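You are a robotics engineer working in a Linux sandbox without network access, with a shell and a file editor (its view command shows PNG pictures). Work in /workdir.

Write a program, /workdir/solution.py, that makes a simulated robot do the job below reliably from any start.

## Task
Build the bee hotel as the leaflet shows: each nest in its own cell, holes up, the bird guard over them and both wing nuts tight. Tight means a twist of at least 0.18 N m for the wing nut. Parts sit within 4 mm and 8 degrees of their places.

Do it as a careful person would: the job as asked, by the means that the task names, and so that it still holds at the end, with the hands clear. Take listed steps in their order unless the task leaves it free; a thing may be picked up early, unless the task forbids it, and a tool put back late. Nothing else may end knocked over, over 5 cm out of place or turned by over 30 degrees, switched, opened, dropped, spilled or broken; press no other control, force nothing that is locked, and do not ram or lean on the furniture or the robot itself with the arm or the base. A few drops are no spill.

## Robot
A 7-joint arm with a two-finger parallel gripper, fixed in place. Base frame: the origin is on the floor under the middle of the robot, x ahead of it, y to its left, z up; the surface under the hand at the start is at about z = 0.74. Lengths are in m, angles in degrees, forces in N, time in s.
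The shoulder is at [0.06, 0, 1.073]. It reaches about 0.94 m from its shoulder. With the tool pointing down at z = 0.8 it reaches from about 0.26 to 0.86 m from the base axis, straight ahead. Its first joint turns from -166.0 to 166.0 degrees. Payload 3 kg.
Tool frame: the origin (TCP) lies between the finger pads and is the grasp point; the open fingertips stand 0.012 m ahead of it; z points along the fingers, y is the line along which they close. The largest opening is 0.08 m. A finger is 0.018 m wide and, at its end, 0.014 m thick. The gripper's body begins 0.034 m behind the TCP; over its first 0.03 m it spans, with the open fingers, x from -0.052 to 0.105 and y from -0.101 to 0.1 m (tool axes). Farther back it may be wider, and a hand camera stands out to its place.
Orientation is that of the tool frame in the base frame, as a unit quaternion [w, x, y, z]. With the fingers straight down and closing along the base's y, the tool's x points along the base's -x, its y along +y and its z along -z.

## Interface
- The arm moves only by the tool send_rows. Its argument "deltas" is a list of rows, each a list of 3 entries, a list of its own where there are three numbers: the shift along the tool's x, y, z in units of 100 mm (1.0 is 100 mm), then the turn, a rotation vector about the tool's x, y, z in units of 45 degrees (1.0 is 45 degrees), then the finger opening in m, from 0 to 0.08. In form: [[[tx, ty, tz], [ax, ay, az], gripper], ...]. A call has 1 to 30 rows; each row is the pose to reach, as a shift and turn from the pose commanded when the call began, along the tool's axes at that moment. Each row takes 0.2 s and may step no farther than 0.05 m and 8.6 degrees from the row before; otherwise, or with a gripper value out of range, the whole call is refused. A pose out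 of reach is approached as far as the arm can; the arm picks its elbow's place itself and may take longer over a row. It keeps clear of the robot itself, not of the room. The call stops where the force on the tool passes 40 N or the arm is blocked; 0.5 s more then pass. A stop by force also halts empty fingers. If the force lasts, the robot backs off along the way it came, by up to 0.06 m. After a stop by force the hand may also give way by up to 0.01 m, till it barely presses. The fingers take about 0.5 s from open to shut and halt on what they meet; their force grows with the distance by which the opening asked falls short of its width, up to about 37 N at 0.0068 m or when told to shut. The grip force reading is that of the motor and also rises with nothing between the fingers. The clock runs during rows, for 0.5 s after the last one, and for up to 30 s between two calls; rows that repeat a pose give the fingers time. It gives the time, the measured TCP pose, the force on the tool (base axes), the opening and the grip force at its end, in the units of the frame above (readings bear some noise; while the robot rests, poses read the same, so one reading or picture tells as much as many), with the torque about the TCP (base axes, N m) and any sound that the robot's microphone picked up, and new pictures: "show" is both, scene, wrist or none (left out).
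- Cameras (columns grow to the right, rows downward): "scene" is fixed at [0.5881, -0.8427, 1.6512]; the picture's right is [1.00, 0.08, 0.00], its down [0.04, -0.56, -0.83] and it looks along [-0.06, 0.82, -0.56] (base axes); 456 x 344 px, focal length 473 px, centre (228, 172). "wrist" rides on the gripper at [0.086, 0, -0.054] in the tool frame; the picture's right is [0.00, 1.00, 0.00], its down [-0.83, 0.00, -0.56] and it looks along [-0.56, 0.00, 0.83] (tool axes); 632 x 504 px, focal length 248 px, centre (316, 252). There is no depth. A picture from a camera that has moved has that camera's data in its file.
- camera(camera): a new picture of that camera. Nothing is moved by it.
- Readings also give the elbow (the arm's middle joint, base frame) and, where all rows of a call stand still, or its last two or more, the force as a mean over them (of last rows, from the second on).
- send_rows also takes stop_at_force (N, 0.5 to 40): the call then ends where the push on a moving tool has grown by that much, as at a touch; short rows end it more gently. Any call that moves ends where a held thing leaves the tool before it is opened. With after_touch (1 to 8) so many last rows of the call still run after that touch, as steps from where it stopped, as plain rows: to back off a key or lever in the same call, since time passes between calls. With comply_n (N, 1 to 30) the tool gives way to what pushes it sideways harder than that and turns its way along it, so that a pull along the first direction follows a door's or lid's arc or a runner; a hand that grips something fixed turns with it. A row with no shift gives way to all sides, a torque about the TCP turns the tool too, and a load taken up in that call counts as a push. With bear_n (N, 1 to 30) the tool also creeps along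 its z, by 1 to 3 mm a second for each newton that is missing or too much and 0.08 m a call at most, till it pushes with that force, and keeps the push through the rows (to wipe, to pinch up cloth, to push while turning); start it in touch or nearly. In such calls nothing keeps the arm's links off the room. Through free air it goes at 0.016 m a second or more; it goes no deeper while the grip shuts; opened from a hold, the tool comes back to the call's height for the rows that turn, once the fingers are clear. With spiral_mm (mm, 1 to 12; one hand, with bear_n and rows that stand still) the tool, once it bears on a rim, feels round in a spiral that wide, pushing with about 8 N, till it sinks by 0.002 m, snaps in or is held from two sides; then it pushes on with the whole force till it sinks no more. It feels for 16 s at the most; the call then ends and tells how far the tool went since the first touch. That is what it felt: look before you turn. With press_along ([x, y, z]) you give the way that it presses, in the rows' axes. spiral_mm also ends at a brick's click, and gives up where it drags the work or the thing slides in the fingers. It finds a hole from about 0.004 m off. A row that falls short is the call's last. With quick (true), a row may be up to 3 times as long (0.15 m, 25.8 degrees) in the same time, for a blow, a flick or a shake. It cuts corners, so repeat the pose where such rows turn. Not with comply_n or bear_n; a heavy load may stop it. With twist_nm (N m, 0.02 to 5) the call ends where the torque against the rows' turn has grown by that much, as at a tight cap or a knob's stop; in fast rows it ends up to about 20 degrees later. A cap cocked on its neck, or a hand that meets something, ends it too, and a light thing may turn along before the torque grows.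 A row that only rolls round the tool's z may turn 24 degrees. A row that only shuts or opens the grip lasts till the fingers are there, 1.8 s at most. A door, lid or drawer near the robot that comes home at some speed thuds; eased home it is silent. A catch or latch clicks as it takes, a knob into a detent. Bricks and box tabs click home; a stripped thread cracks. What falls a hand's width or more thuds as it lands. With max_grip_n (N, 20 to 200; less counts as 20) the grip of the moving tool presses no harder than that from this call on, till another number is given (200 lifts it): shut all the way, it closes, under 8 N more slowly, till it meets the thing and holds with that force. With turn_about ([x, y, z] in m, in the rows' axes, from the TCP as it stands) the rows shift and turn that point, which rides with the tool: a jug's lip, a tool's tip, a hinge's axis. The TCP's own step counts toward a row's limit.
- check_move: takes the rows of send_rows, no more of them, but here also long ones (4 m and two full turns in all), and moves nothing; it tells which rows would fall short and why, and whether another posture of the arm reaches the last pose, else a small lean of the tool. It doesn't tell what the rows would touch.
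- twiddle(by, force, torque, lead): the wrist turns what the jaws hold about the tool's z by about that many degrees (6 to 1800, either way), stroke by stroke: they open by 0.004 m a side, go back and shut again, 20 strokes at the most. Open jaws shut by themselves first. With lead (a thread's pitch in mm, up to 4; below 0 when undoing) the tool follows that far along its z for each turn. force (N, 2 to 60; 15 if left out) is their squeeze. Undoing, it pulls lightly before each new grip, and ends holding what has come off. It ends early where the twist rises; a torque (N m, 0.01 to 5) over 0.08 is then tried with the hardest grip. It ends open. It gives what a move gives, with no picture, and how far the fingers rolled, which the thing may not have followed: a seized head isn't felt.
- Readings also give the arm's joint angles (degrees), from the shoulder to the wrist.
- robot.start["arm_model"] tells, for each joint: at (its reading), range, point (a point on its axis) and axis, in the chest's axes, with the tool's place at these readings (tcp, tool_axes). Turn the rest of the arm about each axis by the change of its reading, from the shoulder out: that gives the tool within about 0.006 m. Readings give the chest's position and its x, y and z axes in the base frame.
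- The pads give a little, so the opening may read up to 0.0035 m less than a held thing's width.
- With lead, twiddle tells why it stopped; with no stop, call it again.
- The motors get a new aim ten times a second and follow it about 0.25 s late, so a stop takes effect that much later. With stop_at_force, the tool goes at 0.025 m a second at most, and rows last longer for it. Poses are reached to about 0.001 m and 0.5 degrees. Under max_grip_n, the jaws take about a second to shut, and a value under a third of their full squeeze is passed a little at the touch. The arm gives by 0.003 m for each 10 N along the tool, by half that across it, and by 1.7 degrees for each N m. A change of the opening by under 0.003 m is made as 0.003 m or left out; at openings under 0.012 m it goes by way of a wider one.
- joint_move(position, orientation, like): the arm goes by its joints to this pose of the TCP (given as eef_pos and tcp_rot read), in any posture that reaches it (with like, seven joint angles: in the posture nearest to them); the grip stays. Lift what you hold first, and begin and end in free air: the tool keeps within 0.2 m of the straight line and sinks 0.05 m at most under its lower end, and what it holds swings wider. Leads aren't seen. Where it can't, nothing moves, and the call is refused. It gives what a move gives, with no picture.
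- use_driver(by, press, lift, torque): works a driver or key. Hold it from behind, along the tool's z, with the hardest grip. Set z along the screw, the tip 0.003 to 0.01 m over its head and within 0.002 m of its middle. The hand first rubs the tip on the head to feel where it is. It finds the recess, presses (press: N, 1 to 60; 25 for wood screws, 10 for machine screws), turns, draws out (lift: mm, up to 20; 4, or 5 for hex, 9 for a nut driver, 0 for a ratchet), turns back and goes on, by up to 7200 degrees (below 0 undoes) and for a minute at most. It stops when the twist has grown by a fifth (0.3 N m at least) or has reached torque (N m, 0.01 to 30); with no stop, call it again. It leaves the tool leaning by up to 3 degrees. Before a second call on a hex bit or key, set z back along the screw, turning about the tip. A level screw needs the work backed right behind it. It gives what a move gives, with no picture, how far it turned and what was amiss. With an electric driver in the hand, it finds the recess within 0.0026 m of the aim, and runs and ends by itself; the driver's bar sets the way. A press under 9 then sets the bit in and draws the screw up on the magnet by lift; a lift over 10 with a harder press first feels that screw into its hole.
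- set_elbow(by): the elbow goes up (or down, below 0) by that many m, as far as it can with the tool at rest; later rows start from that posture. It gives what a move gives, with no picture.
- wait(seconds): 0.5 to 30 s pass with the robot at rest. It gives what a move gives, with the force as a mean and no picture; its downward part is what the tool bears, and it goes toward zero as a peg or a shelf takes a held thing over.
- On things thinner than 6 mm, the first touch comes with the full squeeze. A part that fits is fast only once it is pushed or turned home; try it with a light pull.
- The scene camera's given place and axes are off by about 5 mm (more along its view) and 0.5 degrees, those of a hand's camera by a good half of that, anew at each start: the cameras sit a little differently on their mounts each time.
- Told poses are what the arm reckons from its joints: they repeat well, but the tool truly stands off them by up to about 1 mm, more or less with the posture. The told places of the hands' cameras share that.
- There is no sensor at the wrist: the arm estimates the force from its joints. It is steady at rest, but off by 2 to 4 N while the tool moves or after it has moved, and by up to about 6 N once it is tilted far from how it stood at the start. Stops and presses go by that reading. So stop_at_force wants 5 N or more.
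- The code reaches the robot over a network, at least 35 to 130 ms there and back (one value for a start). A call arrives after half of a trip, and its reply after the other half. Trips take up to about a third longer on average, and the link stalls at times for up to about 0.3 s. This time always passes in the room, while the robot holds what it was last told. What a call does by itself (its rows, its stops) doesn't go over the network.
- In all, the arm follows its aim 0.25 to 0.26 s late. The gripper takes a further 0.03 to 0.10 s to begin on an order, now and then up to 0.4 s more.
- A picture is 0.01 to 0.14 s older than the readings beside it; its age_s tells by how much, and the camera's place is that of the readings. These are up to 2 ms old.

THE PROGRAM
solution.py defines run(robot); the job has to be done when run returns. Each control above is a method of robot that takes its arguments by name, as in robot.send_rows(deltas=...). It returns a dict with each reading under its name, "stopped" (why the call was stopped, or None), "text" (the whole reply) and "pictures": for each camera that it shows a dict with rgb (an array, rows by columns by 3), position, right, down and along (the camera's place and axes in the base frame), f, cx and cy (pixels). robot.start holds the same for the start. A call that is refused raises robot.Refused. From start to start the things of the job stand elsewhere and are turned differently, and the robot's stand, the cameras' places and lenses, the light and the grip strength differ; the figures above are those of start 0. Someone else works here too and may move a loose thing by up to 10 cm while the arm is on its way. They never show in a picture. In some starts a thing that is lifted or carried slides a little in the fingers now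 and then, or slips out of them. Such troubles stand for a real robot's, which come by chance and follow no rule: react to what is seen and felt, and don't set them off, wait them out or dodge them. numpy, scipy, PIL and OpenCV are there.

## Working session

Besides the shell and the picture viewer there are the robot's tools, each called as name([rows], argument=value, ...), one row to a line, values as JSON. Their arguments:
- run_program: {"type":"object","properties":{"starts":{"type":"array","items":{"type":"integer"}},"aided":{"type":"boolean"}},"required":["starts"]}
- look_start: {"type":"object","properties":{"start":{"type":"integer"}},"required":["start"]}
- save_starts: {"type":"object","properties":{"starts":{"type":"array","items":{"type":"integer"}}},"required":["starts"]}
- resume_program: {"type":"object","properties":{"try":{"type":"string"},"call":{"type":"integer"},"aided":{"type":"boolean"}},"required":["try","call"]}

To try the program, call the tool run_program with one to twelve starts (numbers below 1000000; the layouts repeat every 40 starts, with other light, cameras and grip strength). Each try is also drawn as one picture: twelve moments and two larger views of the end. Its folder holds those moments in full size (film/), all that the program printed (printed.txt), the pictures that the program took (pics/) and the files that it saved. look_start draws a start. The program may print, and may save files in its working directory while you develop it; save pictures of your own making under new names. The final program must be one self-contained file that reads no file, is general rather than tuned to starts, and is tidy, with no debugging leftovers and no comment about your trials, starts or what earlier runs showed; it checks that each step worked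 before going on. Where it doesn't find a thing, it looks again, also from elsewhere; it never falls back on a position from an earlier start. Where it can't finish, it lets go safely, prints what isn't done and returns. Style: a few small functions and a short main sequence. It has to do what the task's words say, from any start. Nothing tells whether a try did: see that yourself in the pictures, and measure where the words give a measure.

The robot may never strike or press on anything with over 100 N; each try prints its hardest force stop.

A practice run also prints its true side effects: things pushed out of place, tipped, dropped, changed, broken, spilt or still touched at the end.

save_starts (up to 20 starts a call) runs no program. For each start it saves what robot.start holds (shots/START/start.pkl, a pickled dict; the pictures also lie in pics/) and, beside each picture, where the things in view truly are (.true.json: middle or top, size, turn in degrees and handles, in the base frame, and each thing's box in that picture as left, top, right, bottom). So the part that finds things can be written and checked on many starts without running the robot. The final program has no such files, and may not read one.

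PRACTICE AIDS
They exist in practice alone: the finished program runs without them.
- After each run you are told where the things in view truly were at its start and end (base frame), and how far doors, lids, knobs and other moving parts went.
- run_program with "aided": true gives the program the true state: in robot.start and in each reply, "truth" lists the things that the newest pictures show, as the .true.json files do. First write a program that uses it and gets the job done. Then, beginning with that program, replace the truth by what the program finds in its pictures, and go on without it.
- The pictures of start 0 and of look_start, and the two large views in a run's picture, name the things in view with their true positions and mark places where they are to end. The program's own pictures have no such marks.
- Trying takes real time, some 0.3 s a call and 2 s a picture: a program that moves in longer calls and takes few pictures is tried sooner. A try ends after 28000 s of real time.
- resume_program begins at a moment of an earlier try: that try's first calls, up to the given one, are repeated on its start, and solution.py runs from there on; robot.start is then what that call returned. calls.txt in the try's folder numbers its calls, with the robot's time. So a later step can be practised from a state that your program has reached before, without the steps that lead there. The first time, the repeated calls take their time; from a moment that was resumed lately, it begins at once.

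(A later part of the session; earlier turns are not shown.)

```bash
cd /workdir; cat src/d_vision.py src/e_parts.py
```

```text
# ---------------------------------------------------------------- seeing

def sample(image, pixels):
    """The image's values at a grid of (column, row) places."""
    return cv2.remap(image, np.asarray(pixels, np.float32), None, cv2.INTER_LINEAR)


class View:
    """A wrist picture with its edge slopes and its colours relative to the table's."""

    def __init__(self, picture, arm):
        self.arm, self.hand, self.fingers = arm, arm.pose, fingers_shape(arm.gap)
        self.focal, self.centre = picture["f"], np.array([picture["cx"], picture["cy"]]) - 0.5
        self.image = cv2.GaussianBlur(np.asarray(picture["rgb"], np.float32), None, 0.6)
        self.slopes = [cv2.Scharr(self.image, -1, *order) / 32 for order in ((1, 0), (0, 1))]

    @property
    def camera(self):
        return self.hand @ self.arm.mount

    def pixels(self, seen):
        return seen[..., :2] / np.maximum(seen[..., 2:], 1) * self.focal + self.centre

    @cached_property
    def tint(self):
        """Log brightness, redness and blueness of each pixel, all 0 on the bare table."""
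        red, green, blue = np.moveaxis(self.image, 2, 0)
        teal = (green > 1.13 * red) & (blue > 0.95 * red) & (green > 0.92 * blue) & (green > 50)
        table = np.median(self.image[teal], 0) if teal.mean() > 0.01 else np.array([100, 135, 125])
        return np.float32(np.log((self.image + 8) / (table + 8)) @ [[1 / 3, 1, 0], [1 / 3, -1, -1], [1 / 3, 0, 1]])

    @cached_property
    def steepness(self):
        """A weight for each pixel ahead of the fingers that is 1 where it looks straight down."""
        rows, columns = np.indices(self.image.shape[:2])
        rays = unit(np.dstack([columns - self.centre[0], rows - self.centre[1], np.full(rows.shape, self.focal)]))
        return np.float32(np.maximum(-rays @ self.camera[2, :3], 0) ** 8 * (rows < 318))

    def sight_of(self, point):
        return sample(self.steepness, [[self.pixels(apply(inverse(self.camera), point))]])[0, 0]

    @cached_property
    def ridges(self):
        """For eight directions, how much each pixel looks like an edge across that direction."""
        across, down = self.slopes
        xx, xy, yy = (np.einsum("ijk,ijk->ij", a, b) for a, b in ((across, across), (across, down), (down, down)))
        strength, angle = np.sqrt(xx + yy), np.arctan2(2 * xy, xx - yy)
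        strength /= strength + 12
        ridges = [strength * np.maximum(np.cos(angle - k * np.pi / 4), 0) ** 2 for k in range(8)]
        return np.stack([cv2.GaussianBlur(cv2.dilate(ridge, np.ones((2, 2))), None, 0.8) for ridge in ridges])

    def shows(self, points, others):
        """Which points lie in the picture and are hidden neither by the fingers nor by other things."""
        pixels, eye = self.pixels(apply(inverse(self.camera), points)), spot(self.camera)
        keep = (pixels > 4).all(1) & (pixels < (627, 460)).all(1)
        for blocker, place, margin in [(self.fingers, self.hand, 1.0), *((t.shape, t.pose, -0.5) for t in others)]:
            keep[keep] = ~blocker.hides(apply(inverse(place), points[keep]), apply(inverse(place), eye), margin)
        return keep

    def trace(self, shape, pose, pivot, others):
        """A shape's visible edge points: their pixels, their normals, and how fast the pixels move
        with a nudge of the shape about the pivot and with a nudge of the camera."""
        eye, to_camera = spot(self.camera), inverse(self.camera)
        edges = shape.contour(apply(inverse(pose), eye))
        points, tangents = apply(pose, edges[:, :3]), edges[:, 3:] @ (to_camera @ pose)[:3, :3].T
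        keep = self.shows(points, others)
        seen, arms = apply(to_camera, points[keep]), apply(inverse(pivot), points[keep])
        lens = np.zeros((len(seen), 2, 3))
        lens[:, [0, 1], [0, 1]], lens[:, :, 2] = 1, -seen[:, :2] / seen[:, 2:]
        lens *= self.focal / seen[:, 2, None, None]
        normals = unit(np.einsum("nij,nj->ni", lens, tangents[keep]))[:, ::-1] * [1, -1]
        shifts = lens @ (to_camera @ pivot)[:3, :3]
        turns, swings = np.radians(np.cross(arms[:, None], shifts)), np.radians(np.cross(seen[:, None], lens))
        return self.pixels(seen), normals, np.dstack([shifts, turns, -lens, -swings])

    def offsets(self, pixels, normals, reach):
        """How far along each normal the nearest strong edge lies, and how strong it is."""
        steps = np.arange(-reach - 0.5, reach + 0.6, 0.5)
        across, down = (sample(slope, pixels[:, None] + steps[:, None] * normals[:, None]) for slope in self.slopes)
        slopes = norm(across * normals[:, 0, None, None] + down * normals[:, 1, None, None])
        before, here, after = slopes[:, :-2], slopes[:, 1:-1], slopes[:, 2:]
        peaks = here * (here >= before) * (here > after)
        best = np.arange(len(pixels)), (peaks * np.exp(-(steps[1:-1] / reach) ** 2)).argmax(1)
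        bend = np.minimum(before[best] - 2 * here[best] + after[best], -1e-6)
        return steps[1:-1][best[1]] + np.clip(0.25 * (before[best] - after[best]) / bend, -0.5, 0.5), peaks[best]


def direction_of(normals):
    """Which of the eight ridge directions each normal has."""
    return np.rint(np.arctan2(normals[..., 1], normals[..., 0]) * 8 / np.pi).astype(int) % 8


def coarse_step(traces, slack):
    """The nudge within the slack that lays the most edge points on edges of their direction."""
    dice, best = np.random.default_rng(0), np.zeros(6)
    for spread in (1.0, 0.4, 0.15):
        tries = np.vstack([best, best + dice.uniform(-spread, spread, (int(300 + 1500 * spread), 6)) * slack])
        scores = []
        for view, pixels, normals, rates in traces:
            some = dice.permutation(len(pixels))[:400 // len(traces)]
            places = np.rint(pixels[some, :, None] + rates[some, :, :6] @ tries.T).astype(int)
            scores.append(view.ridges[direction_of(normals[some, None]), places[:, 1].clip(0, 503), places[:, 0].clip(0, 631)])
        best = tries[np.argmax(np.vstack(scores).mean(0) - 0.01 * ((tries / slack) ** 2).sum(1))]
    return best


def fine_step(traces, reach, slack, moved):
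    """The robust least-squares nudge onto the nearest edges, and the share of points that it lays on one."""
    rows = np.vstack([np.einsum("ni,nij->nj", normals, rates) for _, _, normals, rates in traces]) * slack
    misses, strengths = np.hstack([view.offsets(pixels, normals, reach) for view, pixels, normals, _ in traces])
    step = np.zeros(12)
    for _ in range(6):
        weights = np.clip(strengths / 12 - 0.15, 0, 1) / (1 + ((misses - rows @ step) / (0.3 * reach)) ** 2)
        step = np.linalg.solve(rows.T * weights @ rows + np.eye(12), rows.T @ (weights * misses) - moved / slack)
    return step * slack, ((abs(misses - rows @ step) < 0.8) & (strengths > 4)).mean()


def fit(shape, pose, views, slack, others=(), pivot=None):
    """Lays a shape's edges on those in the views. The slack bounds its nudge about the pivot, and that
    of the camera's mount if it has twelve numbers. Gives the pose and the share of edges that were met."""
    pivot = standing(*apply(pose, shape.middle), bearing(pose[:3, 0])) if pivot is None else pivot
    reaches = (2.5, 1.5, 1.5) if len(slack) == 6 else (5, 4, 3, 2, 1.5, 1.5)
    slack, moved, share = np.r_[slack, np.zeros(12 - len(slack))] + 1e-6, np.zeros(12), 0.0
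    start = inverse(pivot) @ pose
    for reach in (None, *reaches):
        traces = [(view, *view.trace(shape, pose, pivot, others)) for view in views]
        traces = [trace for trace in traces if len(trace[1]) > 11]
        if not traces:
            return pose, 0.0
        if reach:
            step, share = fine_step(traces, reach, slack, moved)
        else:
            step = np.r_[coarse_step(traces, slack[:6]), np.zeros(6)]
        moved += step
        pose = pivot @ nudge(moved[:6]) @ start
        views[0].arm.mount = views[0].arm.mount @ nudge(step[6:])
    return pose, share


def tightest_fit(shape, pose, views, slacks, others, pivot=None):
    """The fit with the first slack, unless a wider one meets clearly more edges."""
    best, merit = pose, 0.0
    for rank, slack in enumerate(slacks):
        if merit < 0.9 - 0.1 * rank:
            fitted, share = fit(shape, pose, views, slack, others, pivot)
            if share - 0.1 * rank > merit:
                best, merit = fitted, share - 0.1 * rank
    return best, merit


# ---------------------------------------------------------------- the parts

@dataclass
class Rest:
    """A way to lie: the pose on a support, the height and tints of the face seen from above, the turn
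    after which that face looks the same, the heights of likely supports, turns that the face can't tell,
    and how much its brightness varies."""
    attitude: np.ndarray
    face: float
    tint: tuple
    period: float
    levels: tuple = (0,)
    unseen_turns: tuple = (0,)
    shading: float = 0.28


@dataclass(eq=False)
class Kind:
    """A sort of thing: its ways to lie, its grasps with their widths, its poses that count as one,
    how far it may be off an upright sighting as a rule and after a fall, attitudes that it passes
    through to be stood up and those from which it settles upright, grasps for want of better ones,
    how far above its place it may be let go, and the share of its edges that has to show where it is expected."""
    name: str
    shape: Shape
    rests: list
    grasps: tuple = ()
    twins: tuple = ()
    slack: tuple = (6, 6, 0, 0, 0, 4)
    upsets: tuple = ()
    perches: tuple = ()
    slants: tuple = ()
    spare_grasps: tuple = ()
    drop: int = 33
    least_share: float = 0.42


@dataclass(eq=False)
class Thing:
    """A thing that was seen, its pose in the case once it is built in, and the hand's poses in tries to pick it."""
    kind: Kind
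    pose: np.ndarray
    seat: np.ndarray = None
    lost: bool = False
    tries: tuple = ()

    @property
    def shape(self):
        return self.kind.shape

    @property
    def skin(self):
        return apply(self.pose, self.shape.skin)

    @property
    def middle(self):
        return apply(self.pose, self.shape.middle)

    @property
    def fallen(self):
        return bool(self.pose[2, 2] < 0.97)


def upright(*details, **more):
    return Rest(np.eye(4), *details, **more)


def lying(radius, face, tint, *details, **more):
    return Rest(shift(z=radius) @ turn(x=90), face, tint, 180, *details, **more)


def flipped(height):
    return shift(z=height) @ turn(x=180)


def spins(step):
    return [turn(z=yaw) for yaw in range(0, 360, step)]


def grasps(width, places, pitches=(0,), yaw=0):
    return [(shift(*place) @ pointing(yaw, pitch), width) for place, pitch in product(places, pitches)]


def nest(name, shape, rests, step):
    by_top = grasps(50, [(0, 0, 85)], (0, -15, 15, -30, 30, -38, 38, -45, 45))
    by_side = grasps(50, [(-5, 0, z) for z in (45, 20, 70)], (90, 75, 105))
    ways = [(end @ grasp, width) for end in (np.eye(4), flipped(90)) for grasp, width in by_top + by_side]
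    return Kind(name, shape, rests, ways, spins(step))


def block(name, rows, pitch, radius, tint):
    side = np.add(tint, (-0.15, 0.05, -0.05))
    kind = nest(name, block_shape(rows, pitch, radius), [upright(90, tint, 90), lying(25, 50, side, (0,), (0, 180))], 90)
    kind.spare_grasps = grasps(50, [(-14, 0, 85)], (45, 52)) + grasps(50, [(-21, 0, z) for z in (45, 20, 70)], (90, 70, 110))
    return kind


def divider(name, shape, tint, offset):
    end = shape.skin[:, 0].max()
    rests = [upright(70, tint, 180, (0, 15)), lying(3, 6, tint, (0, 20), (0, 180))]
    by_top = grasps(6, [(-offset, 0, 63), (offset, 0, 63)], (0, -15, 15))
    by_corner = grasps(6, [(end - 10, 0, 60)], (37, 45, 53)) + grasps(6, [(10 - end, 0, 60)], (-37, -45, -53))
    by_edges = [(shift(x, 8, 35) @ turn(x=-90) @ pointing(yaw, pitch), 70)
                for x, yaw, pitch in product(np.linspace(12 - end, end - 12, 4), (0, 180), (0, 37, 45, 52))]
    return Kind(name, shape, rests, by_top + by_corner + by_edges, spins(180),
                upsets=[(16, 6, 3, 12, 3, 4)], perches=[shift(z=end) @ turn(y=90)], drop=7)


STEEL = (0.43, 0.29, 0.02)
BRASS = ((0.02, 0.43, -0.66), (0.33, 0.3, -0.38), (0.46, 0.25, -0.08))
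CASE = Kind("case", case_shape(), [upright(94, (-0.23, 0.97, -0.17), 360)], slack=(8, 8, 6, 0, 0, 4))
LEAFLET = Kind("leaflet", leaflet_shape(), [upright(10, (0.5, 0.3, 0.0), 180, (0,), (0, 180))], slack=(25, 25, 0, 0, 0, 4))
BOARD = Kind("divider board", board_shape(), [upright(15, (-0.5, 0.58, -0.25), 180, (0,), (0, 180))])
LONG = divider("long divider", divider_shape(176, (-29, 29), 35, 70), (0.46, 0.34, -0.16), 43)
SHORT = divider("short divider", divider_shape(118.5, (0,), 0, 35), (0.38, 0.43, -0.27), 16)
SPACER = Kind("spacer", spacer_shape(), [upright(38, STEEL, 1, (0, 4, 15)), lying(6.5, 8, STEEL, (0, 4, 15))],
              grasps(13, [(0, 0, 34)], (0, -15, 15, -30, 30)) + grasps(13, [(0, 0, 29)], (-90, -75, -60, -45, 45, 60, 75, 90))
              + [(shift(z=19) @ turn(x=90) @ pointing(0), 38)],
              spins(15) + [flipped(38) @ spin for spin in spins(15)], (6, 6, 2, 0, 0, 4), least_share=0.28)
GREY = block("grey nest block", 2, 32, 3.8, (0.29, 0.31, -0.03))
PALE = block("pale nest block", 3, 16.5, 3.5, (0.34, 0.44, -0.29))
BROWN = block("brown nest block", 4, 12, 2.3, (-0.13, 0.56, -0.27))
RED = block("red nest block", 5, 9, 2.3, (-0.14, 0.94, -0.31))
LOG = nest("nest log", log_shape(), [upright(90, (0.46, 0.36, -0.16), 60), lying(25, 32, (-0.88, 0.55, -0.23), (0,), (0, 180), 0.4)], 15)
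LOG.grasps += grasps(50, [(0, 0, 95)], (0, -15, 15))
REED = nest("reed bundle", round_shape(25, 75, [(0, 25), (75, 25), (85, 24.2)]).rod(0, 0, 24.2, 75, 85).prism(circle(0, 0, 14), 85, 90),
            [upright(86, (-0.05, 0.44, -0.42), 1, shading=0.7), lying(25, 32, (-0.18, 0.0, -0.55), (0,), (0, 180))], 15)
NESTS = (GREY, PALE, BROWN, RED, LOG, REED)
GUARD = Kind("bird guard", guard_shape(), [upright(5.7, (-0.19, 0.59, -0.27), 180)],
             grasps(18, [(0, y, 18) for y in (0, -25, 25)], (0, -15, 15, -30, 30), 90), spins(180))
NUT = Kind("wing nut", nut_shape(), [upright(12.3, BRASS, 1, (0, 15, 21), range(0, 180, 30)), lying(8.5, 10, BRASS, (0, 4, 15), (0, 180)),
                                     Rest(shift(z=13.8) @ turn(x=123), 9, BRASS, 180, (0, 4, 15), (0, 180))],
           grasps(17, [(0, 0, 15.5)]), spins(180), (6, 6, 0, 0, 0, 15), slants=[shift(z=4.3) @ turn(x=x) for x in (-30, 30)], least_share=0.55)
NUT.grasps += grasps(39, [(0, 0, 15)], (75, 90, 105, 120), 90)
NUT.grasps += [(shift(z=7.5) @ turn(x=90) @ pointing(yaw, pitch), 17) for yaw, pitch in product((0, 180), (-18, 0, 18))]
```

```bash
cd /workdir; cat src/f_search.py src/g_plan.py
```

```text
# ---------------------------------------------------------------- finding

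def likeness(view, rest, known):
    """Per pixel: how like the face's tint it is, and its weight, which is nil on taller known things."""
    weight = view.steepness.copy()
    for thing in known:
        for corners in (apply(thing.pose, corners) for corners in thing.shape.corners):
            if corners[:, 2].max() > TABLE + rest.levels[-1] + rest.face + 3:
                hull = cv2.convexHull(np.int32(view.pixels(apply(inverse(view.camera), corners)).clip(-9999, 9999)))
                cv2.fillConvexPoly(weight, hull, 0)
                cv2.polylines(weight, [hull], True, 0, 5)
    spread = np.float32([rest.shading, 0.14, 0.13])
    unlike = np.min([(((view.tint - tint) / spread) ** 2).sum(2) for tint in np.atleast_2d(np.float32(rest.tint))], 0)
    return np.dstack([np.exp(-unlike / 2) * weight, weight])


def ground_map(views, layers, height, centre, cells, grain):
    """The weighted mean of the views' layers on a level plane."""
    x, y = centre[:2] - grain * cells
    plane = np.array([[grain, 0, x], [0, grain, y], [0, 0, height], [0, 0, 1]])
    total = 0
    for view, layer in zip(views, layers):
        lens = np.array([[view.focal, 0, view.centre[0]], [0, view.focal, view.centre[1]], [0, 0, 1]])
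        total += cv2.warpPerspective(layer, lens @ inverse(view.camera)[:3] @ plane, (2 * cells + 1,) * 2,
                                     flags=cv2.WARP_INVERSE_MAP | cv2.INTER_LINEAR)
    return total[..., 0] / (total[..., 1] + 1e-3)


def stencil(shape, rest, centre, cells, grain):
    """Weights that compare a thing's face with its holes and its surroundings."""
    plane = np.mgrid[-cells:cells + 1, -cells:cells + 1][::-1].reshape(2, -1).T * grain + centre[:2]
    points = apply(inverse(rest.attitude), np.c_[plane, np.full(len(plane), rest.face - 1.5)])
    gaps, holes = shape.gaps(points), np.zeros(len(points), bool)
    for x, y, z, radius in shape.bores:
        holes |= (norm(points[:, :2] - (x, y)) < radius - 0.4) & (abs(z - rest.face) < 2)
    parts = [(gaps < 0) & ~holes, (gaps > 0.5) & (gaps < 3 * grain), holes]
    face, *rims = [part / part.sum() for part in parts if part.any()]
    return np.float32(face - np.mean(rims, 0)).reshape(2 * cells + 1, -1)


def sightings(shape, rest, views, known, centre, radius):
    """Likely poses of a shape that lies in the given way, with the contrast of its face at each."""
    skin = apply(rest.attitude, shape.skin)
    face = skin[abs(skin[:, 2] - rest.face) < 7] * [1, 1, 0]
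    centred = (face.min(0) + face.max(0)) / 2
    size = norm(face - centred).max()
    grain = max(1.5, size / 55)
    half, cells = int(size / grain) + 4, int((radius + size) / grain)
    weights, layers = stencil(shape, rest, centred, half, grain), [likeness(view, rest, known) for view in views]
    for level in rest.levels:
        ground = ground_map(views, layers, TABLE + level + rest.face, centre, cells, grain)
        best, best_yaw = np.zeros_like(ground), np.zeros_like(ground)
        for yaw in np.arange(0, rest.period, max(4, 250 / size)):
            turned = cv2.warpAffine(weights, cv2.getRotationMatrix2D((half, half), -yaw, 1), weights.shape)
            contrast = cv2.filter2D(ground, -1, turned)
            best_yaw[contrast > best] = yaw
            best = np.maximum(best, contrast)
        for _ in range(6):
            _, contrast, _, (column, row) = cv2.minMaxLoc(best)
            cv2.circle(best, (column, row), int(np.clip(size, 15, 30) / grain), 0, -1)
            x, y = centre[:2] + grain * (np.array([column, row]) - cells)
            if contrast > 0.12:
                for yaw in best_yaw[row, column] + np.array(rest.unseen_turns):
                    yield standing(x, y, TABLE + level, yaw) @ shift(*-centred) @ rest.attitude, contrast


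def strange_ridges(view, known):
    """A view's ridges without those of the known things, once widened and once sharp."""
    ridges = view.ridges.copy()
    for thing in known:
        pixels, normals, _ = view.trace(thing.shape, thing.pose, thing.pose, [other for other in known if other is not thing])
        for (pixel, normal), beside in product(zip(pixels, normals), (-1, 0, 1)):
            along = 4 * normal[::-1] * [1, -1]
            cv2.line(ridges[(round(bearing(normal) / 22.5) + beside) % 8], np.int32(pixel - along), np.int32(pixel + along), 0, 4)
    ridges = [np.maximum(ridge - cv2.blur(ridge, (21, 21)), 0) for ridge in ridges]
    return [np.stack([cv2.GaussianBlur(cv2.dilate(ridge, np.ones((size, size))), None, size / 2) for ridge in ridges])
            for size in (5, 1)]


def novelty(shape, pose, views, known):
    """The share of a shape's edge points that lie on ridges which the known things don't account for."""
    strengths = []
    for view in views:
        pixels, normals, _ = view.trace(shape, pose, pose, known)
        columns, rows = np.rint(pixels).astype(int).T
        strengths.append(strange_ridges(view, known)[1][direction_of(normals), rows, columns])
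    return (np.concatenate(strengths) > 0.05).mean()


def ridge_scores(edges, places, turns, views, ridges):
    """For many poses at once, how well the edge points lie on ridges of their direction."""
    total, axes = 0, np.float32(turns.as_matrix())
    for view, ridge in zip(views, ridges):
        to_camera = np.float32(inverse(view.camera))
        local = np.swapaxes(to_camera[:3, :3] @ axes, 1, 2)
        seen, tangents = edges[:, :3] @ local + np.float32(apply(to_camera, places))[:, None], edges[:, 3:] @ local
        pixels, along = view.pixels(seen).astype(int), tangents - seen * tangents[..., 2:] / seen[..., 2:]
        way = (direction_of(along) + 4) % 8
        total += np.sqrt(ridge[way, pixels[..., 1].clip(0, 503), pixels[..., 0].clip(0, 631)].mean(1))
    return total


def tumbles(shape, views, known, centre, batch=8000):
    """Likely poses of a shape that came to rest near a place in any attitude, by a narrowing random search."""
    dice = np.random.default_rng(0)
    edges = np.float32(dice.permutation(shape.contour(np.array([1000, 1100, 1000])))[:60] - np.r_[shape.middle, 0, 0, 0])
    wide, sharp = zip(*(strange_ridges(view, known) for view in views))
    places = np.c_[dice.normal(centre[:2], 60, (50 * batch, 2)), TABLE + dice.uniform(0, 160, 50 * batch)]
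    turns = Rotation.from_quat(dice.normal(size=(len(places), 4)))
    scores = [ridge_scores(edges, places[k:k + batch], turns[k:k + batch], views, wide) for k in range(0, len(places), batch)]
    keep = np.argsort(-np.concatenate(scores))[:batch // 3]
    for spread in np.geomspace(10, 1.5, 15):
        parents = np.repeat(keep, 2 * batch // len(keep))
        steps = dice.normal(0, spread, (len(parents), 6)) * (dice.random((len(parents), 6)) < 0.5)
        steps[::len(parents) // len(keep)] = 0
        places, turns = places[parents] + steps[:, :3], turns[parents] * Rotation.from_rotvec(steps[:, 3:], degrees=True)
        scores = ridge_scores(edges, places, turns, views, wide if spread > 4 else sharp).reshape(len(keep), -1)
        heirs = np.arange(len(keep)) * scores.shape[1] + scores.argmax(1)
        keep = heirs[np.argsort(-scores.max(1))[:int(0.72 * len(keep))]]
    return [frame(turns[k].as_matrix(), places[k]) @ end @ shift(*-shape.middle) for k in keep for end in (np.eye(4), turn(x=180))]


def overlaps(shape, pose, known):
    core = apply(pose, np.vstack([(corners + corners.mean(0)) / 2 for corners in shape.corners]))
    return any((thing.shape.gaps(apply(inverse(thing.pose), core)) < 0).mean() > 0.15 for thing in known)


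def table_outline(views, centre):
    bare = Rest(np.eye(4), 0, (0, 0, 0), 1)
    ground = ground_map(views, [likeness(view, bare, []) for view in views], TABLE, centre, 200, 4)
    outlines, _ = cv2.findContours(np.uint8(ground > 0.4), cv2.RETR_EXTERNAL, cv2.CHAIN_APPROX_SIMPLE)
    return np.float32(centre[:2] + 4 * (cv2.convexHull(max(outlines, key=cv2.contourArea))[:, 0] - 200))


def inside(outline, point):
    return cv2.pointPolygonTest(outline, (float(point[0]), float(point[1])), True)


def find(kind, views, known, table, centre, radius, riders=()):
    """The most convincing thing of a kind, besides the known ones, that the views show near a place.
    The riders are the parts that are built into it."""
    best, found = 0.1, None
    for rest in kind.rests:
        for pose, contrast in sightings(kind.shape, rest, views, known, centre, radius):
            if inside(table, spot(pose)) < -40 or (kind is LEAFLET and apply(inverse(pose), SHOULDER)[1] > 0):
                continue
            nearest = sorted(views, key=lambda view: -view.sight_of(spot(pose)))[:8 if kind is LEAFLET else 3]
            slacks = [kind.slack, *kind.upsets] if rest is kind.rests[0] or kind is SPACER else [(10, 10, 0, 0, 0, 6), (8, 8, 10, 12, 12, 5)]
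            others = [*known, *(Thing(part.kind, pose @ part.seat) for part in riders)]
            pose, share = tightest_fit(kind.shape, pose, nearest, slacks, others)
            LOGF.append((kind.name, rest is kind.rests[0], pose, contrast, share, overlaps(kind.shape, pose, known)))
            if share > 0.48 and contrast * share**2 > best and not overlaps(kind.shape, pose, known):
                best, found = contrast * share**2, Thing(kind, pose)
        if best > 0.25:
            break
        best = max(best, 0.13 * (kind not in (SPACER, NUT)))
    for pose in tumbles(kind.shape, views, known, centre) if best < 0.25 and radius < 300 and kind.grasps else []:
        pose, share = fit(kind.shape, pose, views, (6, 6, 6, 5, 5, 5), known)
        LOGF.append((kind.name, None, pose, 0.5, share, overlaps(kind.shape, pose, known)))
        if share > 0.66 and 0.5 * share**2 > best and Obstacles(known).room(kind.shape, pose) > -5:
            if not overlaps(kind.shape, pose, known) and novelty(kind.shape, pose, views, known) > 0.7:
                best, found = 0.5 * share**2, Thing(kind, pose)
    return found

LOGF = []

# ---------------------------------------------------------------- planning

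ASKEW = [turn(x=roll, z=yaw) for roll, yaw in product((0, -6, 6, -10, 10), (0, -12, 12, -22, 22))]


class Obstacles:
    """The skin points of some things, and the room that they and the table leave."""

    def __init__(self, things):
        self.points = np.vstack([np.zeros((1, 3)), *(thing.skin for thing in things)])

    def room(self, shape, pose):
        local, corners = apply(inverse(pose), self.points), np.vstack(shape.corners)
        near = ((local > corners.min(0) - 30) & (local < corners.max(0) + 30)).all(1)
        return min(shape.gaps(local[near]).min(initial=30), lowest(shape, pose) - TABLE)

    def room_for_arm(self, hand, opening):
        links = posture(hand)[1]
        axis = np.vstack([beads(a, b, 50) for a, b in zip(links, links[1:])])
        arm = min(cdist(axis, self.points[::7]).min(), axis[:, 2].min() - TABLE) - 65
        return min(arm, self.room(hand_shape(round(opening)), hand))


def lowest(shape, pose):
    return apply(pose, np.vstack(shape.corners))[:, 2].min()


def support(point, things):
    """The height of the table, or of the board or the guard where one of them lies under a point."""
    column = np.array([(*point[:2], TABLE + z) for z in np.arange(0, 28, 0.5)])
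    within = [thing.shape.gaps(apply(inverse(thing.pose), column)) < 0.1 for thing in things if thing.kind in (BOARD, GUARD)]
    return max([TABLE, *(z for inner in within for z in column[inner, 2])])


def raised(pose, by):
    return shift(z=by) @ pose


def can_rise(hand, height, leeway=0):
    return all(strain(raised(hand, by)) < leeway for by in range(0, height + 1, 35))


def awkwardness(hand):
    return lean(hand) + abs(polar(hand)[5] - 45) / 15 + max(strain(hand) + 12, 0)


def picks(thing, others, daring=False):
    """The ways to reach a thing without touching anything, best first: their costs, the hand's pose on the
    thing before and after the fingers have squared it up, and the width between the fingers.
    Daring ways may come askew, take a spare grasp and stretch the arm."""
    kind, obstacles, options = thing.kind, Obstacles(others), []
    floor = max(TABLE, lowest(thing.shape, thing.pose)) + (4.5 if kind is GUARD else 1.5)
    ways, skews = ([*kind.grasps, *kind.spare_grasps], ASKEW) if daring else (kind.grasps, [np.eye(4)])
    for twin, (grasp, width), skew in product(kind.twins, ways, skews):
        hand = thing.pose @ twin @ grasp @ skew
        if lean(hand) > 53 or abs(hand[2, 1]) > (0.15 if kind is NUT else 0.3):
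            continue
        if sum(norm(six_of(inverse(earlier) @ hand)) < 14 for earlier in thing.tries) > 1 or not can_rise(hand, 105, 4 * daring):
            continue
        for rise in max(0, floor - lowest(hand_shape(width + 12), hand)) + np.array([0, 1.5]):
            on_pads = (abs(rise * hand[2, :3]) < (7.5, 1.6, 10)).all()
            room = obstacles.room_for_arm(raised(hand, rise), width + 12) if on_pads else -np.inf
            if room > 1.2:
                reach = inverse(thing.pose) @ raised(hand, rise)
                cost = awkwardness(hand) + 5 * max(9 - room, 0) + 50 * abs(hand[2, 1]) + 2 * norm(six_of(skew))
                options.append((cost, reach, inverse(twin) @ reach @ inverse(skew), width))
            if not -0.5 < room <= 1.2:
                break
    return sorted(options, key=lambda option: option[0])


def setting(kind, grasp, width, goal, obstacles, near=None, leeway=0):
    """How to bring a thing in this grasp to its goal: the cost, the thing's pose, and the height
    above that pose at which the fingers have to let go. None if there is no way."""
    best = None
    for pose in (goal @ twin for twin in kind.twins if twin[2, 2] > 0):
        hand = pose @ grasp
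        cost = awkwardness(hand) - lean(hand) / 2 + (0 if near is None else abs(polar(hand)[5] - polar(near)[5]))
        if lean(hand) < 63 + leeway and can_rise(hand, 140, leeway):
            for rise in range(1, kind.drop + leeway + 1, 2):
                if best and cost + 2 * rise > best[0]:
                    break
                if obstacles.room_for_arm(raised(hand, rise), width + 7) > 2:
                    best = cost + 2 * rise, pose, rise
    return best


def plan(thing, goals, others, daring=False):
    """The best way to take a thing to the first of the goals that it can be brought to, and that goal; or None."""
    obstacles, options = Obstacles(others), picks(thing, others, daring)
    for goal in goals if options else []:
        best, tried = None, {}
        for cost, reach, grasp, width in options:
            if best and cost > best[0]:
                break
            key = tuple(np.round(grasp, 1).flat)
            if key not in tried:
                tried[key] = setting(thing.kind, grasp, width, goal, obstacles)
            if tried[key] and (not best or cost + tried[key][0] < best[0]):
                best = cost + tried[key][0], reach, grasp, width
        if best:
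            return best[1:], goal
    return None


def free_places(thing, others, table):
    """A few poses on the bare table within easy reach and well away from everything; best first."""
    points, rated, places = Obstacles(others).points[::5, :2], [], []
    for radius, azimuth in product(range(430, 680, 30), range(-120, 121, 4)):
        place = SHOULDER[:2] + radius * heading(azimuth)[:2]
        room = min(norm(points - place).min(), 2 * inside(table, place), 150)
        rated.append((room - 0.05 * norm(place - thing.middle[:2]), standing(*place, TABLE, azimuth)))
    for _, place in sorted(rated, key=lambda entry: -entry[0]):
        if not places or (inside(table, spot(place)) > 30 and all(apart(place, other) > 80 for other in places)):
            places.append(place)
    return places[:4]


def cradles(things):
    """Poses of a nut that lies in a groove of the board, where it can't roll onto one wing."""
    return [board.pose @ standing(x, y, 35.3, yaw) @ turn(x=90) @ shift(z=-11) for board in things if board.kind is BOARD
            for y, x, yaw in product((-120, -62, 0), (-60, -10), (90, 270))]


def goals_aside(thing, others, table):
    """Poses to set a thing aside in: upright, or else, for a fallen one, a step nearer to being stood up."""
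    kind, obstacles, places = thing.kind, Obstacles(others), free_places(thing, others, table)

    def clear_poses(attitudes, yaws):
        poses = [place @ turn(z=yaw) @ shift(*-apply(attitude, kind.shape.middle)[:2]) @ attitude
                 for attitude, place, yaw in product(attitudes, places, yaws)]
        return [pose for pose in poses if obstacles.room(kind.shape, raised(pose, 10)) > 9]

    nearer = clear_poses([np.eye(4), *kind.slants], range(0, 360 // len(kind.twins), 45))
    yield from (goal for goal in nearer if thing.fallen or apart(goal, thing.pose) > 70)
    attitudes = [*kind.perches, *(rest.attitude for rest in kind.rests[1:])]
    goals = cradles(others) if kind is NUT else clear_poses(attitudes, (0, 180, 30, 210, -30, 150))
    for _ in range(2 if thing.fallen else 0):
        targets, nearer = nearer, []
        for goal in goals:
            if plan(Thing(kind, goal), targets, others):
                nearer.append(goal)
                yield goal


def plan_aside(thing, others, table):
    return (plan(thing, goals_aside(thing, others, table), others)
            or plan(thing, goals_aside(thing, others, table), others, daring=True))


def plan_push(thing, others, table):
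    """The hand's pose behind a fallen thing and the shift that takes the thing to where it can be picked; or None."""
    obstacles, fixed = Obstacles(others), [other for other in others if other.seat is not None or not other.kind.grasps]
    along = min((thing.pose[:3, axis] for axis in (2, 0)), key=lambda axis: round(abs(axis[2])))
    needed = min(obstacles.room(thing.shape, raised(thing.pose, 4)), 3) - 2
    height = max(thing.middle[2] - 4, lowest(thing.shape, thing.pose) + 1.5, TABLE + 1.5)
    for length, way in product((50, 90, 130, 170), bearing(along) + np.array([0, 180, 90, 270])):
        push, steps = length * heading(way), [shift(*(by * heading(way))) for by in range(0, length + 1, 10)]
        if inside(table, thing.middle + push) < 40 or not picks(Thing(thing.kind, shift(*push) @ thing.pose), fixed):
            continue
        if any(obstacles.room(thing.shape, raised(step @ thing.pose, 4)) < needed for step in steps):
            continue
        for pitch, yaw in product((0, -25, 25), (0, 90, 180, 270)):
            hand = shift(*thing.middle[:2]) @ pointing(way + yaw, pitch)
            hand = raised(hand, height - lowest(fingers_shape(0), hand))
            while Obstacles([thing]).room(fingers_shape(0), raised(hand, 1)) < 2 or thing.shape.gaps(apply(inverse(thing.pose) @ hand, [(0, 0, 10)])) < 9:
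                hand = shift(*(-2 * heading(way))) @ hand
            hand = shift(*(-4 * heading(way))) @ hand
            if all(can_rise(step @ hand, 105) and obstacles.room_for_arm(raised(step @ hand, 1), 0) > 2 for step in steps):
                return raised(hand, 1), push
    return None


def viewpoint(target, distance, spin, things):
    """A hand pose near the given spin from which the camera has a clear look at a point."""
    obstacles, ray = Obstacles(things), unit(CAMERA[:3, :3] @ (0, -0.2, 1))
    options = product(range(-90, 181, 30), (0, 15, -20, -40), (distance, distance + 70, distance + 140))
    options = sorted(options, key=lambda option: abs(option[0] - spin) + 3 * abs(option[1]) + option[2])
    for blockers, (yaw, pitch, far) in product((things, []), options):
        axes = pointing(bearing(target - SHOULDER) + yaw, pitch)
        hand = shift(*(target - apply(axes, spot(CAMERA) + far * ray))) @ axes
        eye = spot(hand @ CAMERA)
        hidden = any(t.shape.hides(apply(inverse(t.pose), [target]), apply(inverse(t.pose), eye), -1)[0]
                     for t in blockers if t.skin[:, 2].max() > target[2] + 10 and t.kind is not CASE)
        if not hidden and strain(hand) < 0 and obstacles.room_for_arm(hand, OPEN) > 20:
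            return hand
    return None


def detours(start, goal, cruise):
    """Ever wider ways from one pose to another: straight, over the top, and round near the shoulder."""
    if apart(start, goal) < 150:
        yield [goal]
    for height in cruise + np.array([0, 30, 60, 120, 180]):
        yield [*(raised(pose, max(height - pose[2, 3], 0)) for pose in (start, goal)), goal]
    for height, radius, leaning in ((cruise + 30, 740, 0), (cruise + 90, 700, 0), (cruise + 30, 800, 1),
                                    (cruise + 120, 620, 1), (1130, 520, 0), (1130, 520, 1)):
        ends = [raised(pose, np.clip(height - pose[2, 3], 0, 90)) for pose in (start, goal)]
        tops = [from_polar(min(r, radius), azimuth, max(z, height), leaning * lean_x, leaning * lean_y, np.clip(spin, -45, 135))
                for r, azimuth, z, lean_x, lean_y, spin in map(polar, ends)]
        yield [ends[0], *tops, ends[1], goal]
```

```bash
cd /workdir; cat src/h_bench.py src/i_handle.py
```

```text
# ---------------------------------------------------------------- the bench

class Bench:
    """The arm, the things that it knows of, and the one that it holds."""

    def __init__(self, robot, kinds):
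        scene = camera_pose(robot.start["pictures"]["scene"])
        self.middle = spot(scene) + scene[:3, 2] * (TABLE - scene[2, 3]) / scene[2, 2]
        self.things = [Thing(kind, shift(*self.middle), lost=True) for kind in kinds]
        self.arm, self.case = Arm(robot), self.things[0]
        self.table = self.held = self.grasp = None

    def besides(self, *things):
        """The other things whose places are known."""
        return [other for other in self.things
                if other not in things and not (other if other.seat is None else self.case).lost]

    def riders(self, thing):
        return [part for part in self.things if part.seat is not None and thing is self.case]

    def travel(self, goal):
        """Goes to a pose by the first way that keeps the hand and its load clear of everything,
        and feels its way once it is lower than the tops of the nests."""
        arm, obstacles = self.arm, Obstacles(self.besides(self.held))
        loads = [(self.held.shape, inverse(self.grasp))] if self.held else []

        def room(hand):
            return min([obstacles.room_for_arm(hand, max(arm.gap, arm.aim)),
                        *(obstacles.room(shape, hand @ pose) for shape, pose in loads)])

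        def hang(hand):
            return max(hand[2, 3] - lowest(shape, hand @ pose) for shape, pose in [(hand_shape(0), np.eye(4)), *loads])

        over = raised(goal, max(0, TABLE + 97 + hang(goal) - goal[2, 3]))
        needed = min(12, 0.7 * min(room(arm.pose), room(over)) - 1.5)
        for corners in detours(arm.pose, over, TABLE + (110 if loads else 170) + max(hang(arm.pose), hang(goal))):
            poses = [pose for a, b in zip([arm.pose, *corners], corners) for pose in route(a, b, 15)]
            if room(goal) > 1.5 and all(strain(pose) < 6 and room(pose) > needed for pose in poses):
                arm.go(*corners)
                if over[2, 3] > goal[2, 3] and not arm.feel(goal):
                    raise Trouble("the hand met something on its way down")
                return
        raise Trouble("there is no clear way for the arm")

    def look(self):
        view = self.arm.look()
        if self.held:
            self.held.pose = self.arm.pose @ inverse(self.grasp)
        return view

    def look_at(self, point, distance, spins):
        """Pictures of a point from several sides, as far as the arm gets there."""
        views = []
        for spin in spins:
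            hand = viewpoint(point, distance, spin, self.besides(self.held))
            if hand is not None:
                self.travel(hand)
                views.append(self.look())
        return views

    def sweep(self, radius=570, spin=90):
        """Pictures along an arc high over the table."""
        azimuths, views = bearing(self.middle - SHOULDER) + np.linspace(-56, 52, 8), []
        for azimuth in azimuths if polar(self.arm.pose)[1] < azimuths[4] else azimuths[::-1]:
            axes, eye = pointing(azimuth + spin, 19), SHOULDER + radius * heading(azimuth) + 52 * UP
            self.travel(shift(*(eye - spot(axes @ CAMERA))) @ axes)
            views.append(self.look())
        return views

    def place(self, thing, pose):
        """Notes a thing's pose. The case stands on the table, and a small part is not sunk into what it lies on."""
        thing.pose, thing.lost = raised(pose, TABLE - pose[2, 3] if thing is self.case else 0), False
        if thing.kind in (SPACER, NUT) and thing.fallen:
            thing.pose = raised(pose, max(0, support(thing.middle, self.besides(thing)) - lowest(thing.shape, pose)))
        for part in self.riders(thing):
            part.pose = thing.pose @ part.seat

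    def refit(self, thing, views, across=5):
        """Brings a thing's pose up to date; tells whether the views show it about where it was."""
        slack = (across, across, 1.5 * (thing.kind is SPACER and not thing.fallen), 0, 0, 0.8 * across)
        if thing.kind is NUT:
            slack = (across, across, *((2, 6, 6) if thing.fallen else (2, 0, 0)), 2 * across)
        pose, share = tightest_fit(thing.shape, thing.pose, views, [slack, *thing.kind.upsets], self.besides(thing))
        for yaw in range(-80, 81, 20) if thing.kind is NUT and not thing.fallen and share < 0.75 else ():
            turned, merit = fit(thing.shape, thing.pose @ turn(z=yaw), views, slack, self.besides(thing))
            if merit > share + 0.04:
                pose, share = turned, merit
        expected = not thing.lost and norm(apply(pose, thing.shape.middle) - thing.middle) < 3
        there = share > (thing.kind.least_share if expected else 0.55)
        if there:
            self.place(thing, pose)
        return there

    def expect(self, thing, views):
        if thing.seat is not None:
            self.expect(self.case, views)
        if not self.refit(thing, views):
            thing.lost, thing.seat = True, None
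            raise Trouble(f"the {thing.kind.name} is not where it was")

    def discover(self, things, views, radius=650):
        """Looks in the views for those of the things that are lost, round their last places."""
        for thing in (thing for thing in things if thing.lost and views):
            found = find(thing.kind, views, self.besides(thing), self.table, thing.middle, radius, self.riders(thing))
            if found:
                self.place(thing, found.pose)

    def review(self, point):
        """Looks anew at the loose things near a point."""
        views = self.look_at(np.r_[point[:2], TABLE + 45], 300, (-45, 45, 135))
        near = [thing for thing in self.things if thing.seat is None and thing is not self.held
                and thing.kind is not LEAFLET and norm(thing.middle[:2] - point[:2]) < 220]
        for thing in near if views else []:
            thing.lost = not self.refit(thing, views)
        self.discover(near, views, 200)

    def doubt(self, things):
        """Forgets where some things are and looks for them over the whole table."""
        views = self.sweep()
        for thing in things:
            thing.lost = True
        self.discover(things, views, 800)

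    def search(self, thing):
        """Looks for a lost thing, first round its last place and then along arcs over the whole table."""
        if thing.lost:
            self.review(thing.middle)
        for radius, spin in ((570, 90), (480, -60), (680, 150)):
            if thing.lost:
                self.discover([thing, *self.things], self.sweep(radius, spin), 800)
        if thing.lost:
            raise Trouble(f"the {thing.kind.name} is nowhere to be seen")


def calibrate(case, views):
    case.pose, _ = fit(case.shape, case.pose, views, (8, 8, 0, 0, 0, 3, 3, 3, 4, 0.5, 0.5, 0.5))


def survey(bench):
    """Finds the case and the leaflet, measures the camera's mount on the case, and finds all else."""
    case, leaflet = bench.things[:2]
    views = bench.sweep()
    bench.table = table_outline(views, bench.middle)
    bench.discover([case], views)
    bench.search(case)
    calibrate(case, views)
    bench.discover([leaflet], views)
    bench.search(leaflet)
    rounds = bench.look_at(apply(case.pose, (0, 25, 82)), 270, (150, 60, -30, -90))
    calibrate(case, rounds)
    bench.table = table_outline(views, bench.middle)
    bench.discover(bench.things, views + rounds)
    for thing in bench.things:
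        bench.search(thing)
    return True


# ---------------------------------------------------------------- handling

TIGHT, THREAD, NUT_DOWN = 0.3, 1.0, 136.5
MOTTLED = 0.17


def lift_clear(obstacles, shape, pose, room):
    """The least height to raise a shape by, so that it has the given room there and above."""
    return next((by + 3 for by in range(150, 0, -3) if obstacles.room(shape, raised(pose, by)) < room), 3)


def shut_on(arm, thing, width):
    arm.grip(0)
    if abs(arm.gap + 1 - width) > 3.5:
        thing.lost = thing.seat is None
        raise Trouble(f"the fingers missed the {thing.kind.name}")


def take(bench, thing, reach, grasp, width):
    """Looks closely at a thing and shuts the fingers on it; fingers that come askew square it up."""
    arm, top = bench.arm, thing.skin[:, 2].max()
    arm.aim = OPEN
    far = bench.look_at(np.r_[thing.middle[:2], top], 240 if thing.kind in (GUARD, LONG) else 190, [polar(thing.pose @ reach)[5]])
    bench.expect(thing, far)
    above = max(top + 22 - lowest(fingers_shape(0), thing.pose @ reach),
                lift_clear(Obstacles(bench.besides(thing)), hand_shape(OPEN), thing.pose @ reach, 15))
    bench.travel(raised(thing.pose @ reach, above))
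    near = [bench.look()]
    bench.expect(thing, near)
    bench.refit(thing, near + far, 2)
    arm.aim, hand = min(width + 12, OPEN), thing.pose @ reach
    arm.go(raised(hand, above - 8))
    if not arm.feel(hand):
        raise Trouble(f"the fingers met something at the {thing.kind.name}")
    if thing.kind is NUT and thing.fallen:
        arm.feel(raised(hand, -2))
    shut_on(arm, thing, width)
    thing.pose = hand @ inverse(grasp)


def pick(bench, thing, reach, grasp, width):
    thing.tries += (thing.pose @ reach,)
    take(bench, thing, reach, grasp, width)
    bench.held, bench.grasp = thing, grasp
    clear = lift_clear(Obstacles(bench.besides(thing)), thing.shape, thing.pose, 8)
    bench.arm.go(raised(bench.arm.pose, 30 + min(50, clear)))


def check_grasp(bench, view):
    """Measures how the held thing sits between the fingers; tells whether the view shows it."""
    held, slacks = bench.held, ((1, 0.5, 1, 0.7, 0.7, 0.7), (5, 0.6, 7, 1.5, 8, 1.5), (18, 0.6, 10, 1.5, 14, 1.5))
    pose, share = tightest_fit(held.shape, held.pose, [view], slacks, bench.besides(held), view.hand)
    if share > 0.45:
        held.pose, bench.grasp = pose, inverse(pose) @ view.hand
    return share > 0.45


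def line_up(bench, goal_of, on_case):
    """Brings the held thing just over its goal, by the camera; gives its pose at the goal and the release height."""
    held = bench.held
    for attempt in range(6):
        obstacles = Obstacles(bench.besides(held))
        way = setting(held.kind, bench.grasp, bench.arm.gap + 1, goal_of(), obstacles, bench.arm.pose if attempt else None, 5)
        if not way:
            raise Trouble(f"the {held.kind.name} can't be set down from this grasp")
        _, pose, rise = way
        above = lift_clear(obstacles, held.shape, pose, 5) + (15 if attempt == 0 else 0)
        hand = raised(pose @ bench.grasp, max(above, rise))
        if attempt > 1 and max(apart(bench.arm.pose, hand), *abs(six_of(inverse(bench.arm.pose) @ hand)[3:])) < 0.3 * (attempt + 1):
            bench.arm.go(hand)
            return pose, rise
        (bench.arm.go if attempt else bench.travel)(hand)
        view = bench.look()
        if not check_grasp(bench, view) and on_case:
            raise Trouble(f"the {held.kind.name} does not sit in the fingers as it should")
        if on_case:
            bench.expect(bench.case, [view])
    raise Trouble(f"the {held.kind.name} does not line up")


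def let_go(bench):
    arm = bench.arm
    arm.grip(arm.gap + 8)
    bench.held = None
    arm.go(raised(arm.pose, 75))


def screw(arm, press):
    """Turns the held nut down as far as the wrist goes; tells whether it got there without a rise of the twist."""
    degrees = polar(arm.pose)[5] + 85
    return arm.roll(degrees, degrees / 360 * THREAD + press, twist_nm=0.35)


def start_thread(arm):
    """Presses the held nut on its stud and gives it a first turn; gives that turn."""
    arm.feel(raised(arm.pose, -7))
    before = bearing(arm.pose[:3, 0])
    screw(arm, 1)
    return turn(z=bearing(arm.pose[:3, 0]) - before)


def put(bench, goal_of, on_case):
    """Lowers the held thing to its goal and lets go; where it is blocked, tries a little to each side."""
    arm, held = bench.arm, bench.held
    for aside in ((0, 0), (0, 0), (0, 1), (0, -1), (1, 0), (-1, 0)):
        pose, rise = line_up(bench, lambda: goal_of() @ shift(*aside), on_case)
        start, end = arm.pose, raised(pose @ bench.grasp, rise)
        if arm.feel(end) or arm.pose[2, 3] < end[2, 3] + 4.5:
            held.pose = pose @ start_thread(arm) if on_case and held.kind is NUT else pose
            return let_go(bench)
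        arm.go(start)
    raise Trouble(f"the {held.kind.name} does not go in")


def put_down(bench):
    """Lays the held thing on a free place, however it sits in the fingers."""
    arm, held = bench.arm, bench.held
    place = free_places(held, bench.besides(held), bench.table)[0]
    hand = from_polar(*polar(place)[:2], TABLE + 230, *polar(arm.pose)[3:])
    with suppress(Trouble):
        bench.travel(shift(*(spot(place) - apply(hand @ inverse(bench.grasp), held.shape.middle))[:2]) @ hand)
    arm.feel(raised(arm.pose, TABLE + 3 - lowest(hand_shape(0), arm.pose)))
    held.pose, held.lost = arm.pose @ inverse(bench.grasp), True
    let_go(bench)


def sits_in(thing, goal):
    off = thing.middle - apply(goal, thing.shape.middle)
    tilts = [norm(six_of(inverse(goal @ twin) @ thing.pose)[3:5]) for twin in thing.kind.twins]
    return norm(off[:2]) < 3.5 and -9 < off[2] < 5 and min(tilts) < 9


def confirm(bench, thing):
    """Checks on a fresh picture that a thing is where it was put."""
    slacks = (1, 1, 6, 1, 1, 2), (4, 4, 6, 1, 1, 2)
    pose, share = tightest_fit(thing.shape, thing.pose, [bench.look()], slacks, bench.besides(thing))
    if share < 0.8 * thing.kind.least_share or not sits_in(Thing(thing.kind, pose), thing.pose):
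        raise Trouble(f"the {thing.kind.name} is not where it was put")


def mottle(views, pose, others):
    """How speckled the top of a lying nest looks; for a hidden top, a value between plain and holed."""
    view = max(views, key=lambda view: unit(spot(view.camera) - spot(pose)) @ pose[:3, 2])
    face = apply(pose, [(x, y, 90) for x, y in product(range(-18, 19), repeat=2) if np.hypot(x, y) < 21])
    face = face[view.shows(face, others)]
    if len(face) < 500 or unit(spot(view.camera) - face[0]) @ pose[:3, 2] < 0.3:
        return MOTTLED
    pairs = [face + step * unit(cross(UP, pose[:3, 2])) for step in (-1.5, 1.5)]
    left, right = sample(view.tint, view.pixels(apply(inverse(view.camera), pairs)))[..., 0]
    return (left - right).std()


def find_holes(bench, nest):
    """Looks at both ends of a fallen nest and takes the more mottled one for that with the holes."""
    ends, views = [nest.pose, nest.pose @ flipped(90)], []
    for end in ends:
        target = apply(end, (0, 0, 170))
        views += bench.look_at(target, 150, [wrap(bearing(-end[:3, 2]) - bearing(target - SHOULDER), -135)])
    if views:
        nest.pose = max(ends, key=lambda end: mottle(views, end, bench.besides(nest)))
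        bench.refit(nest, views)


def set_aside(bench, thing):
    """Moves a thing to a free place within easy reach; tells whether the hand can get at it."""
    if thing.kind in NESTS and thing.fallen:
        find_holes(bench, thing)
    way, goal = plan_aside(thing, bench.besides(thing), bench.table) or (None, None)
    if way:
        pick(bench, thing, *way)
        put(bench, lambda: goal, False)
        if thing.kind is NUT and goal[2, 2] > 0.5:
            thing.pose, thing.lost = standing(*thing.middle[:2], TABLE, 0), True
    return bool(way)


def push_free(bench, thing):
    """Pushes a fallen thing along with shut fingers; tells whether there is a way to."""
    arm, way = bench.arm, thing.fallen and plan_push(thing, bench.besides(thing), bench.table)
    if way:
        hand, push = way
        arm.grip(0)
        bench.travel(hand)
        arm.send([shift(*(share * push)) @ hand for share in np.linspace(0, 1, 20)], stop_at_force=12)
        arm.go(shift(*(-4 * unit(push))) @ arm.pose, raised(arm.pose, 100))
        thing.pose, thing.lost, arm.aim = shift(*push) @ thing.pose, True, OPEN
    return bool(way)


def make_way(bench, thing):
    """Moves a thing that can't be built in from where it is, or else a loose part that is in the hand's way."""
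    tall = [other for other in bench.besides(thing) if other.kind in (*NESTS, LONG, SHORT, SPACER) and other.seat is None]
    tall.sort(key=lambda other: other.shape.gaps(apply(inverse(other.pose), [thing.middle]))[0])
    return set_aside(bench, thing) or any(
        plan_aside(thing, bench.besides(thing, *tall[:count + 1]), bench.table) and set_aside(bench, other)
        for count, other in enumerate(tall[:4])) or push_free(bench, thing)


def build_in(bench, kind, seat):
    """Makes one move toward having a thing of the kind in the seat; gives that thing once it is there."""
    fitting = [thing for thing in bench.things if thing.kind is kind]
    loose = [thing for thing in fitting if thing.seat is None]
    for thing in [bench.case, *loose]:
        bench.search(thing)
    done = next((thing for thing in fitting if (sits_in(thing, bench.case.pose @ seat) if thing in loose
                                                else apart(thing.seat, seat) < 10)), None)
    for thing in loose:
        ready = not done and not bench.held and (kind is SPACER or not thing.fallen)
        planned = ready and plan(thing, [bench.case.pose @ seat], bench.besides(thing))
        if planned:
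            pick(bench, thing, *planned[0])
    if bench.held:
        done = bench.held
        put(bench, lambda: bench.case.pose @ seat, True)
        confirm(bench, done)
    if done:
        done.seat = inverse(bench.case.pose) @ done.pose
    elif not any(make_way(bench, thing) for thing in loose):
        bench.doubt(loose)
        raise Trouble(f"the hand can't get at the {kind.name}")
    return done


def tighten(bench, nut):
    """Turns a nut down by half turns until the twist that it bears is measured to be tight. The twist is
    the change of the torque as the fingers let go, which the joints' friction doesn't enter."""
    arm, twist, (grasp, width) = bench.arm, 0.0, NUT.grasps[0]
    twin = min(NUT.twins, key=lambda twin: abs(polar(nut.pose @ twin @ grasp)[5] - 85))
    take(bench, nut, twin @ grasp, grasp, width)
    for stroke in range(30):
        if twist > TIGHT / 2 or not screw(arm, 1 if stroke == 0 else 0):
            arm.roll(8 if twist > TIGHT / 2 else 4, stride=3)
            held = arm.twist_at_rest()
            arm.grip(26)
            twist = held - arm.twist_at_rest()
        nut.pose = arm.pose @ inverse(grasp)
        nut.seat = inverse(bench.case.pose) @ nut.pose
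        if twist > TIGHT or nut.seat[2, 3] < NUT_DOWN - 3:
            break
        if polar(arm.pose)[5] < -30:
            arm.grip(50)
            arm.roll(-180, stride=23)
        shut_on(arm, nut, width)
    let_go(bench)
    if twist < TIGHT or nut.seat[2, 3] > NUT_DOWN + 4:
        raise Trouble("a wing nut is not tight")
    return True


def screw_on(bench, seat):
    nut = build_in(bench, NUT, seat)
    return nut and tighten(bench, nut)


def free_hand(bench):
    """Gets the hand empty and clear after a trouble."""
    arm, held, twisted = bench.arm, bench.held, "out of reach" in bench.arm.reply["text"]
    if held:
        arm.grip(0)
    if held and arm.gap < 2.5:
        held.pose, held.lost, bench.held = arm.pose @ inverse(bench.grasp), True, None
    if not bench.held:
        arm.grip(arm.gap + 8)
    arm.send(route(arm.pose, raised(arm.pose, np.clip(TABLE + 200 - arm.pose[2, 3], 0, 130)), 20))
    if twisted or "out of reach" in arm.reply["text"]:
        arm.unwind(from_polar(500, polar(arm.pose)[1], 1120, 0, 0, 45))
    if bench.held:
        put_down(bench)


def recover(bench):
    """Frees the hand and looks anew at the things round it; a held thing is kept while the case is sought."""
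    place = spot(bench.arm.pose)
    if not (bench.held and bench.case.lost):
        free_hand(bench)
        bench.arm.aim = OPEN
        if bench.table is not None:
            bench.review(place)


def persist(bench, step, *details):
    """Repeats a step until it tells that it is done, and recovers from its troubles."""
    trouble = None
    for _ in range(14):
        try:
            if trouble:
                recover(bench)
            trouble = None
            if step(bench, *details):
                return
        except (Trouble, bench.arm.robot.Refused) as error:
            trouble = error
    raise Trouble(trouble or "the parts are in each other's way")
```

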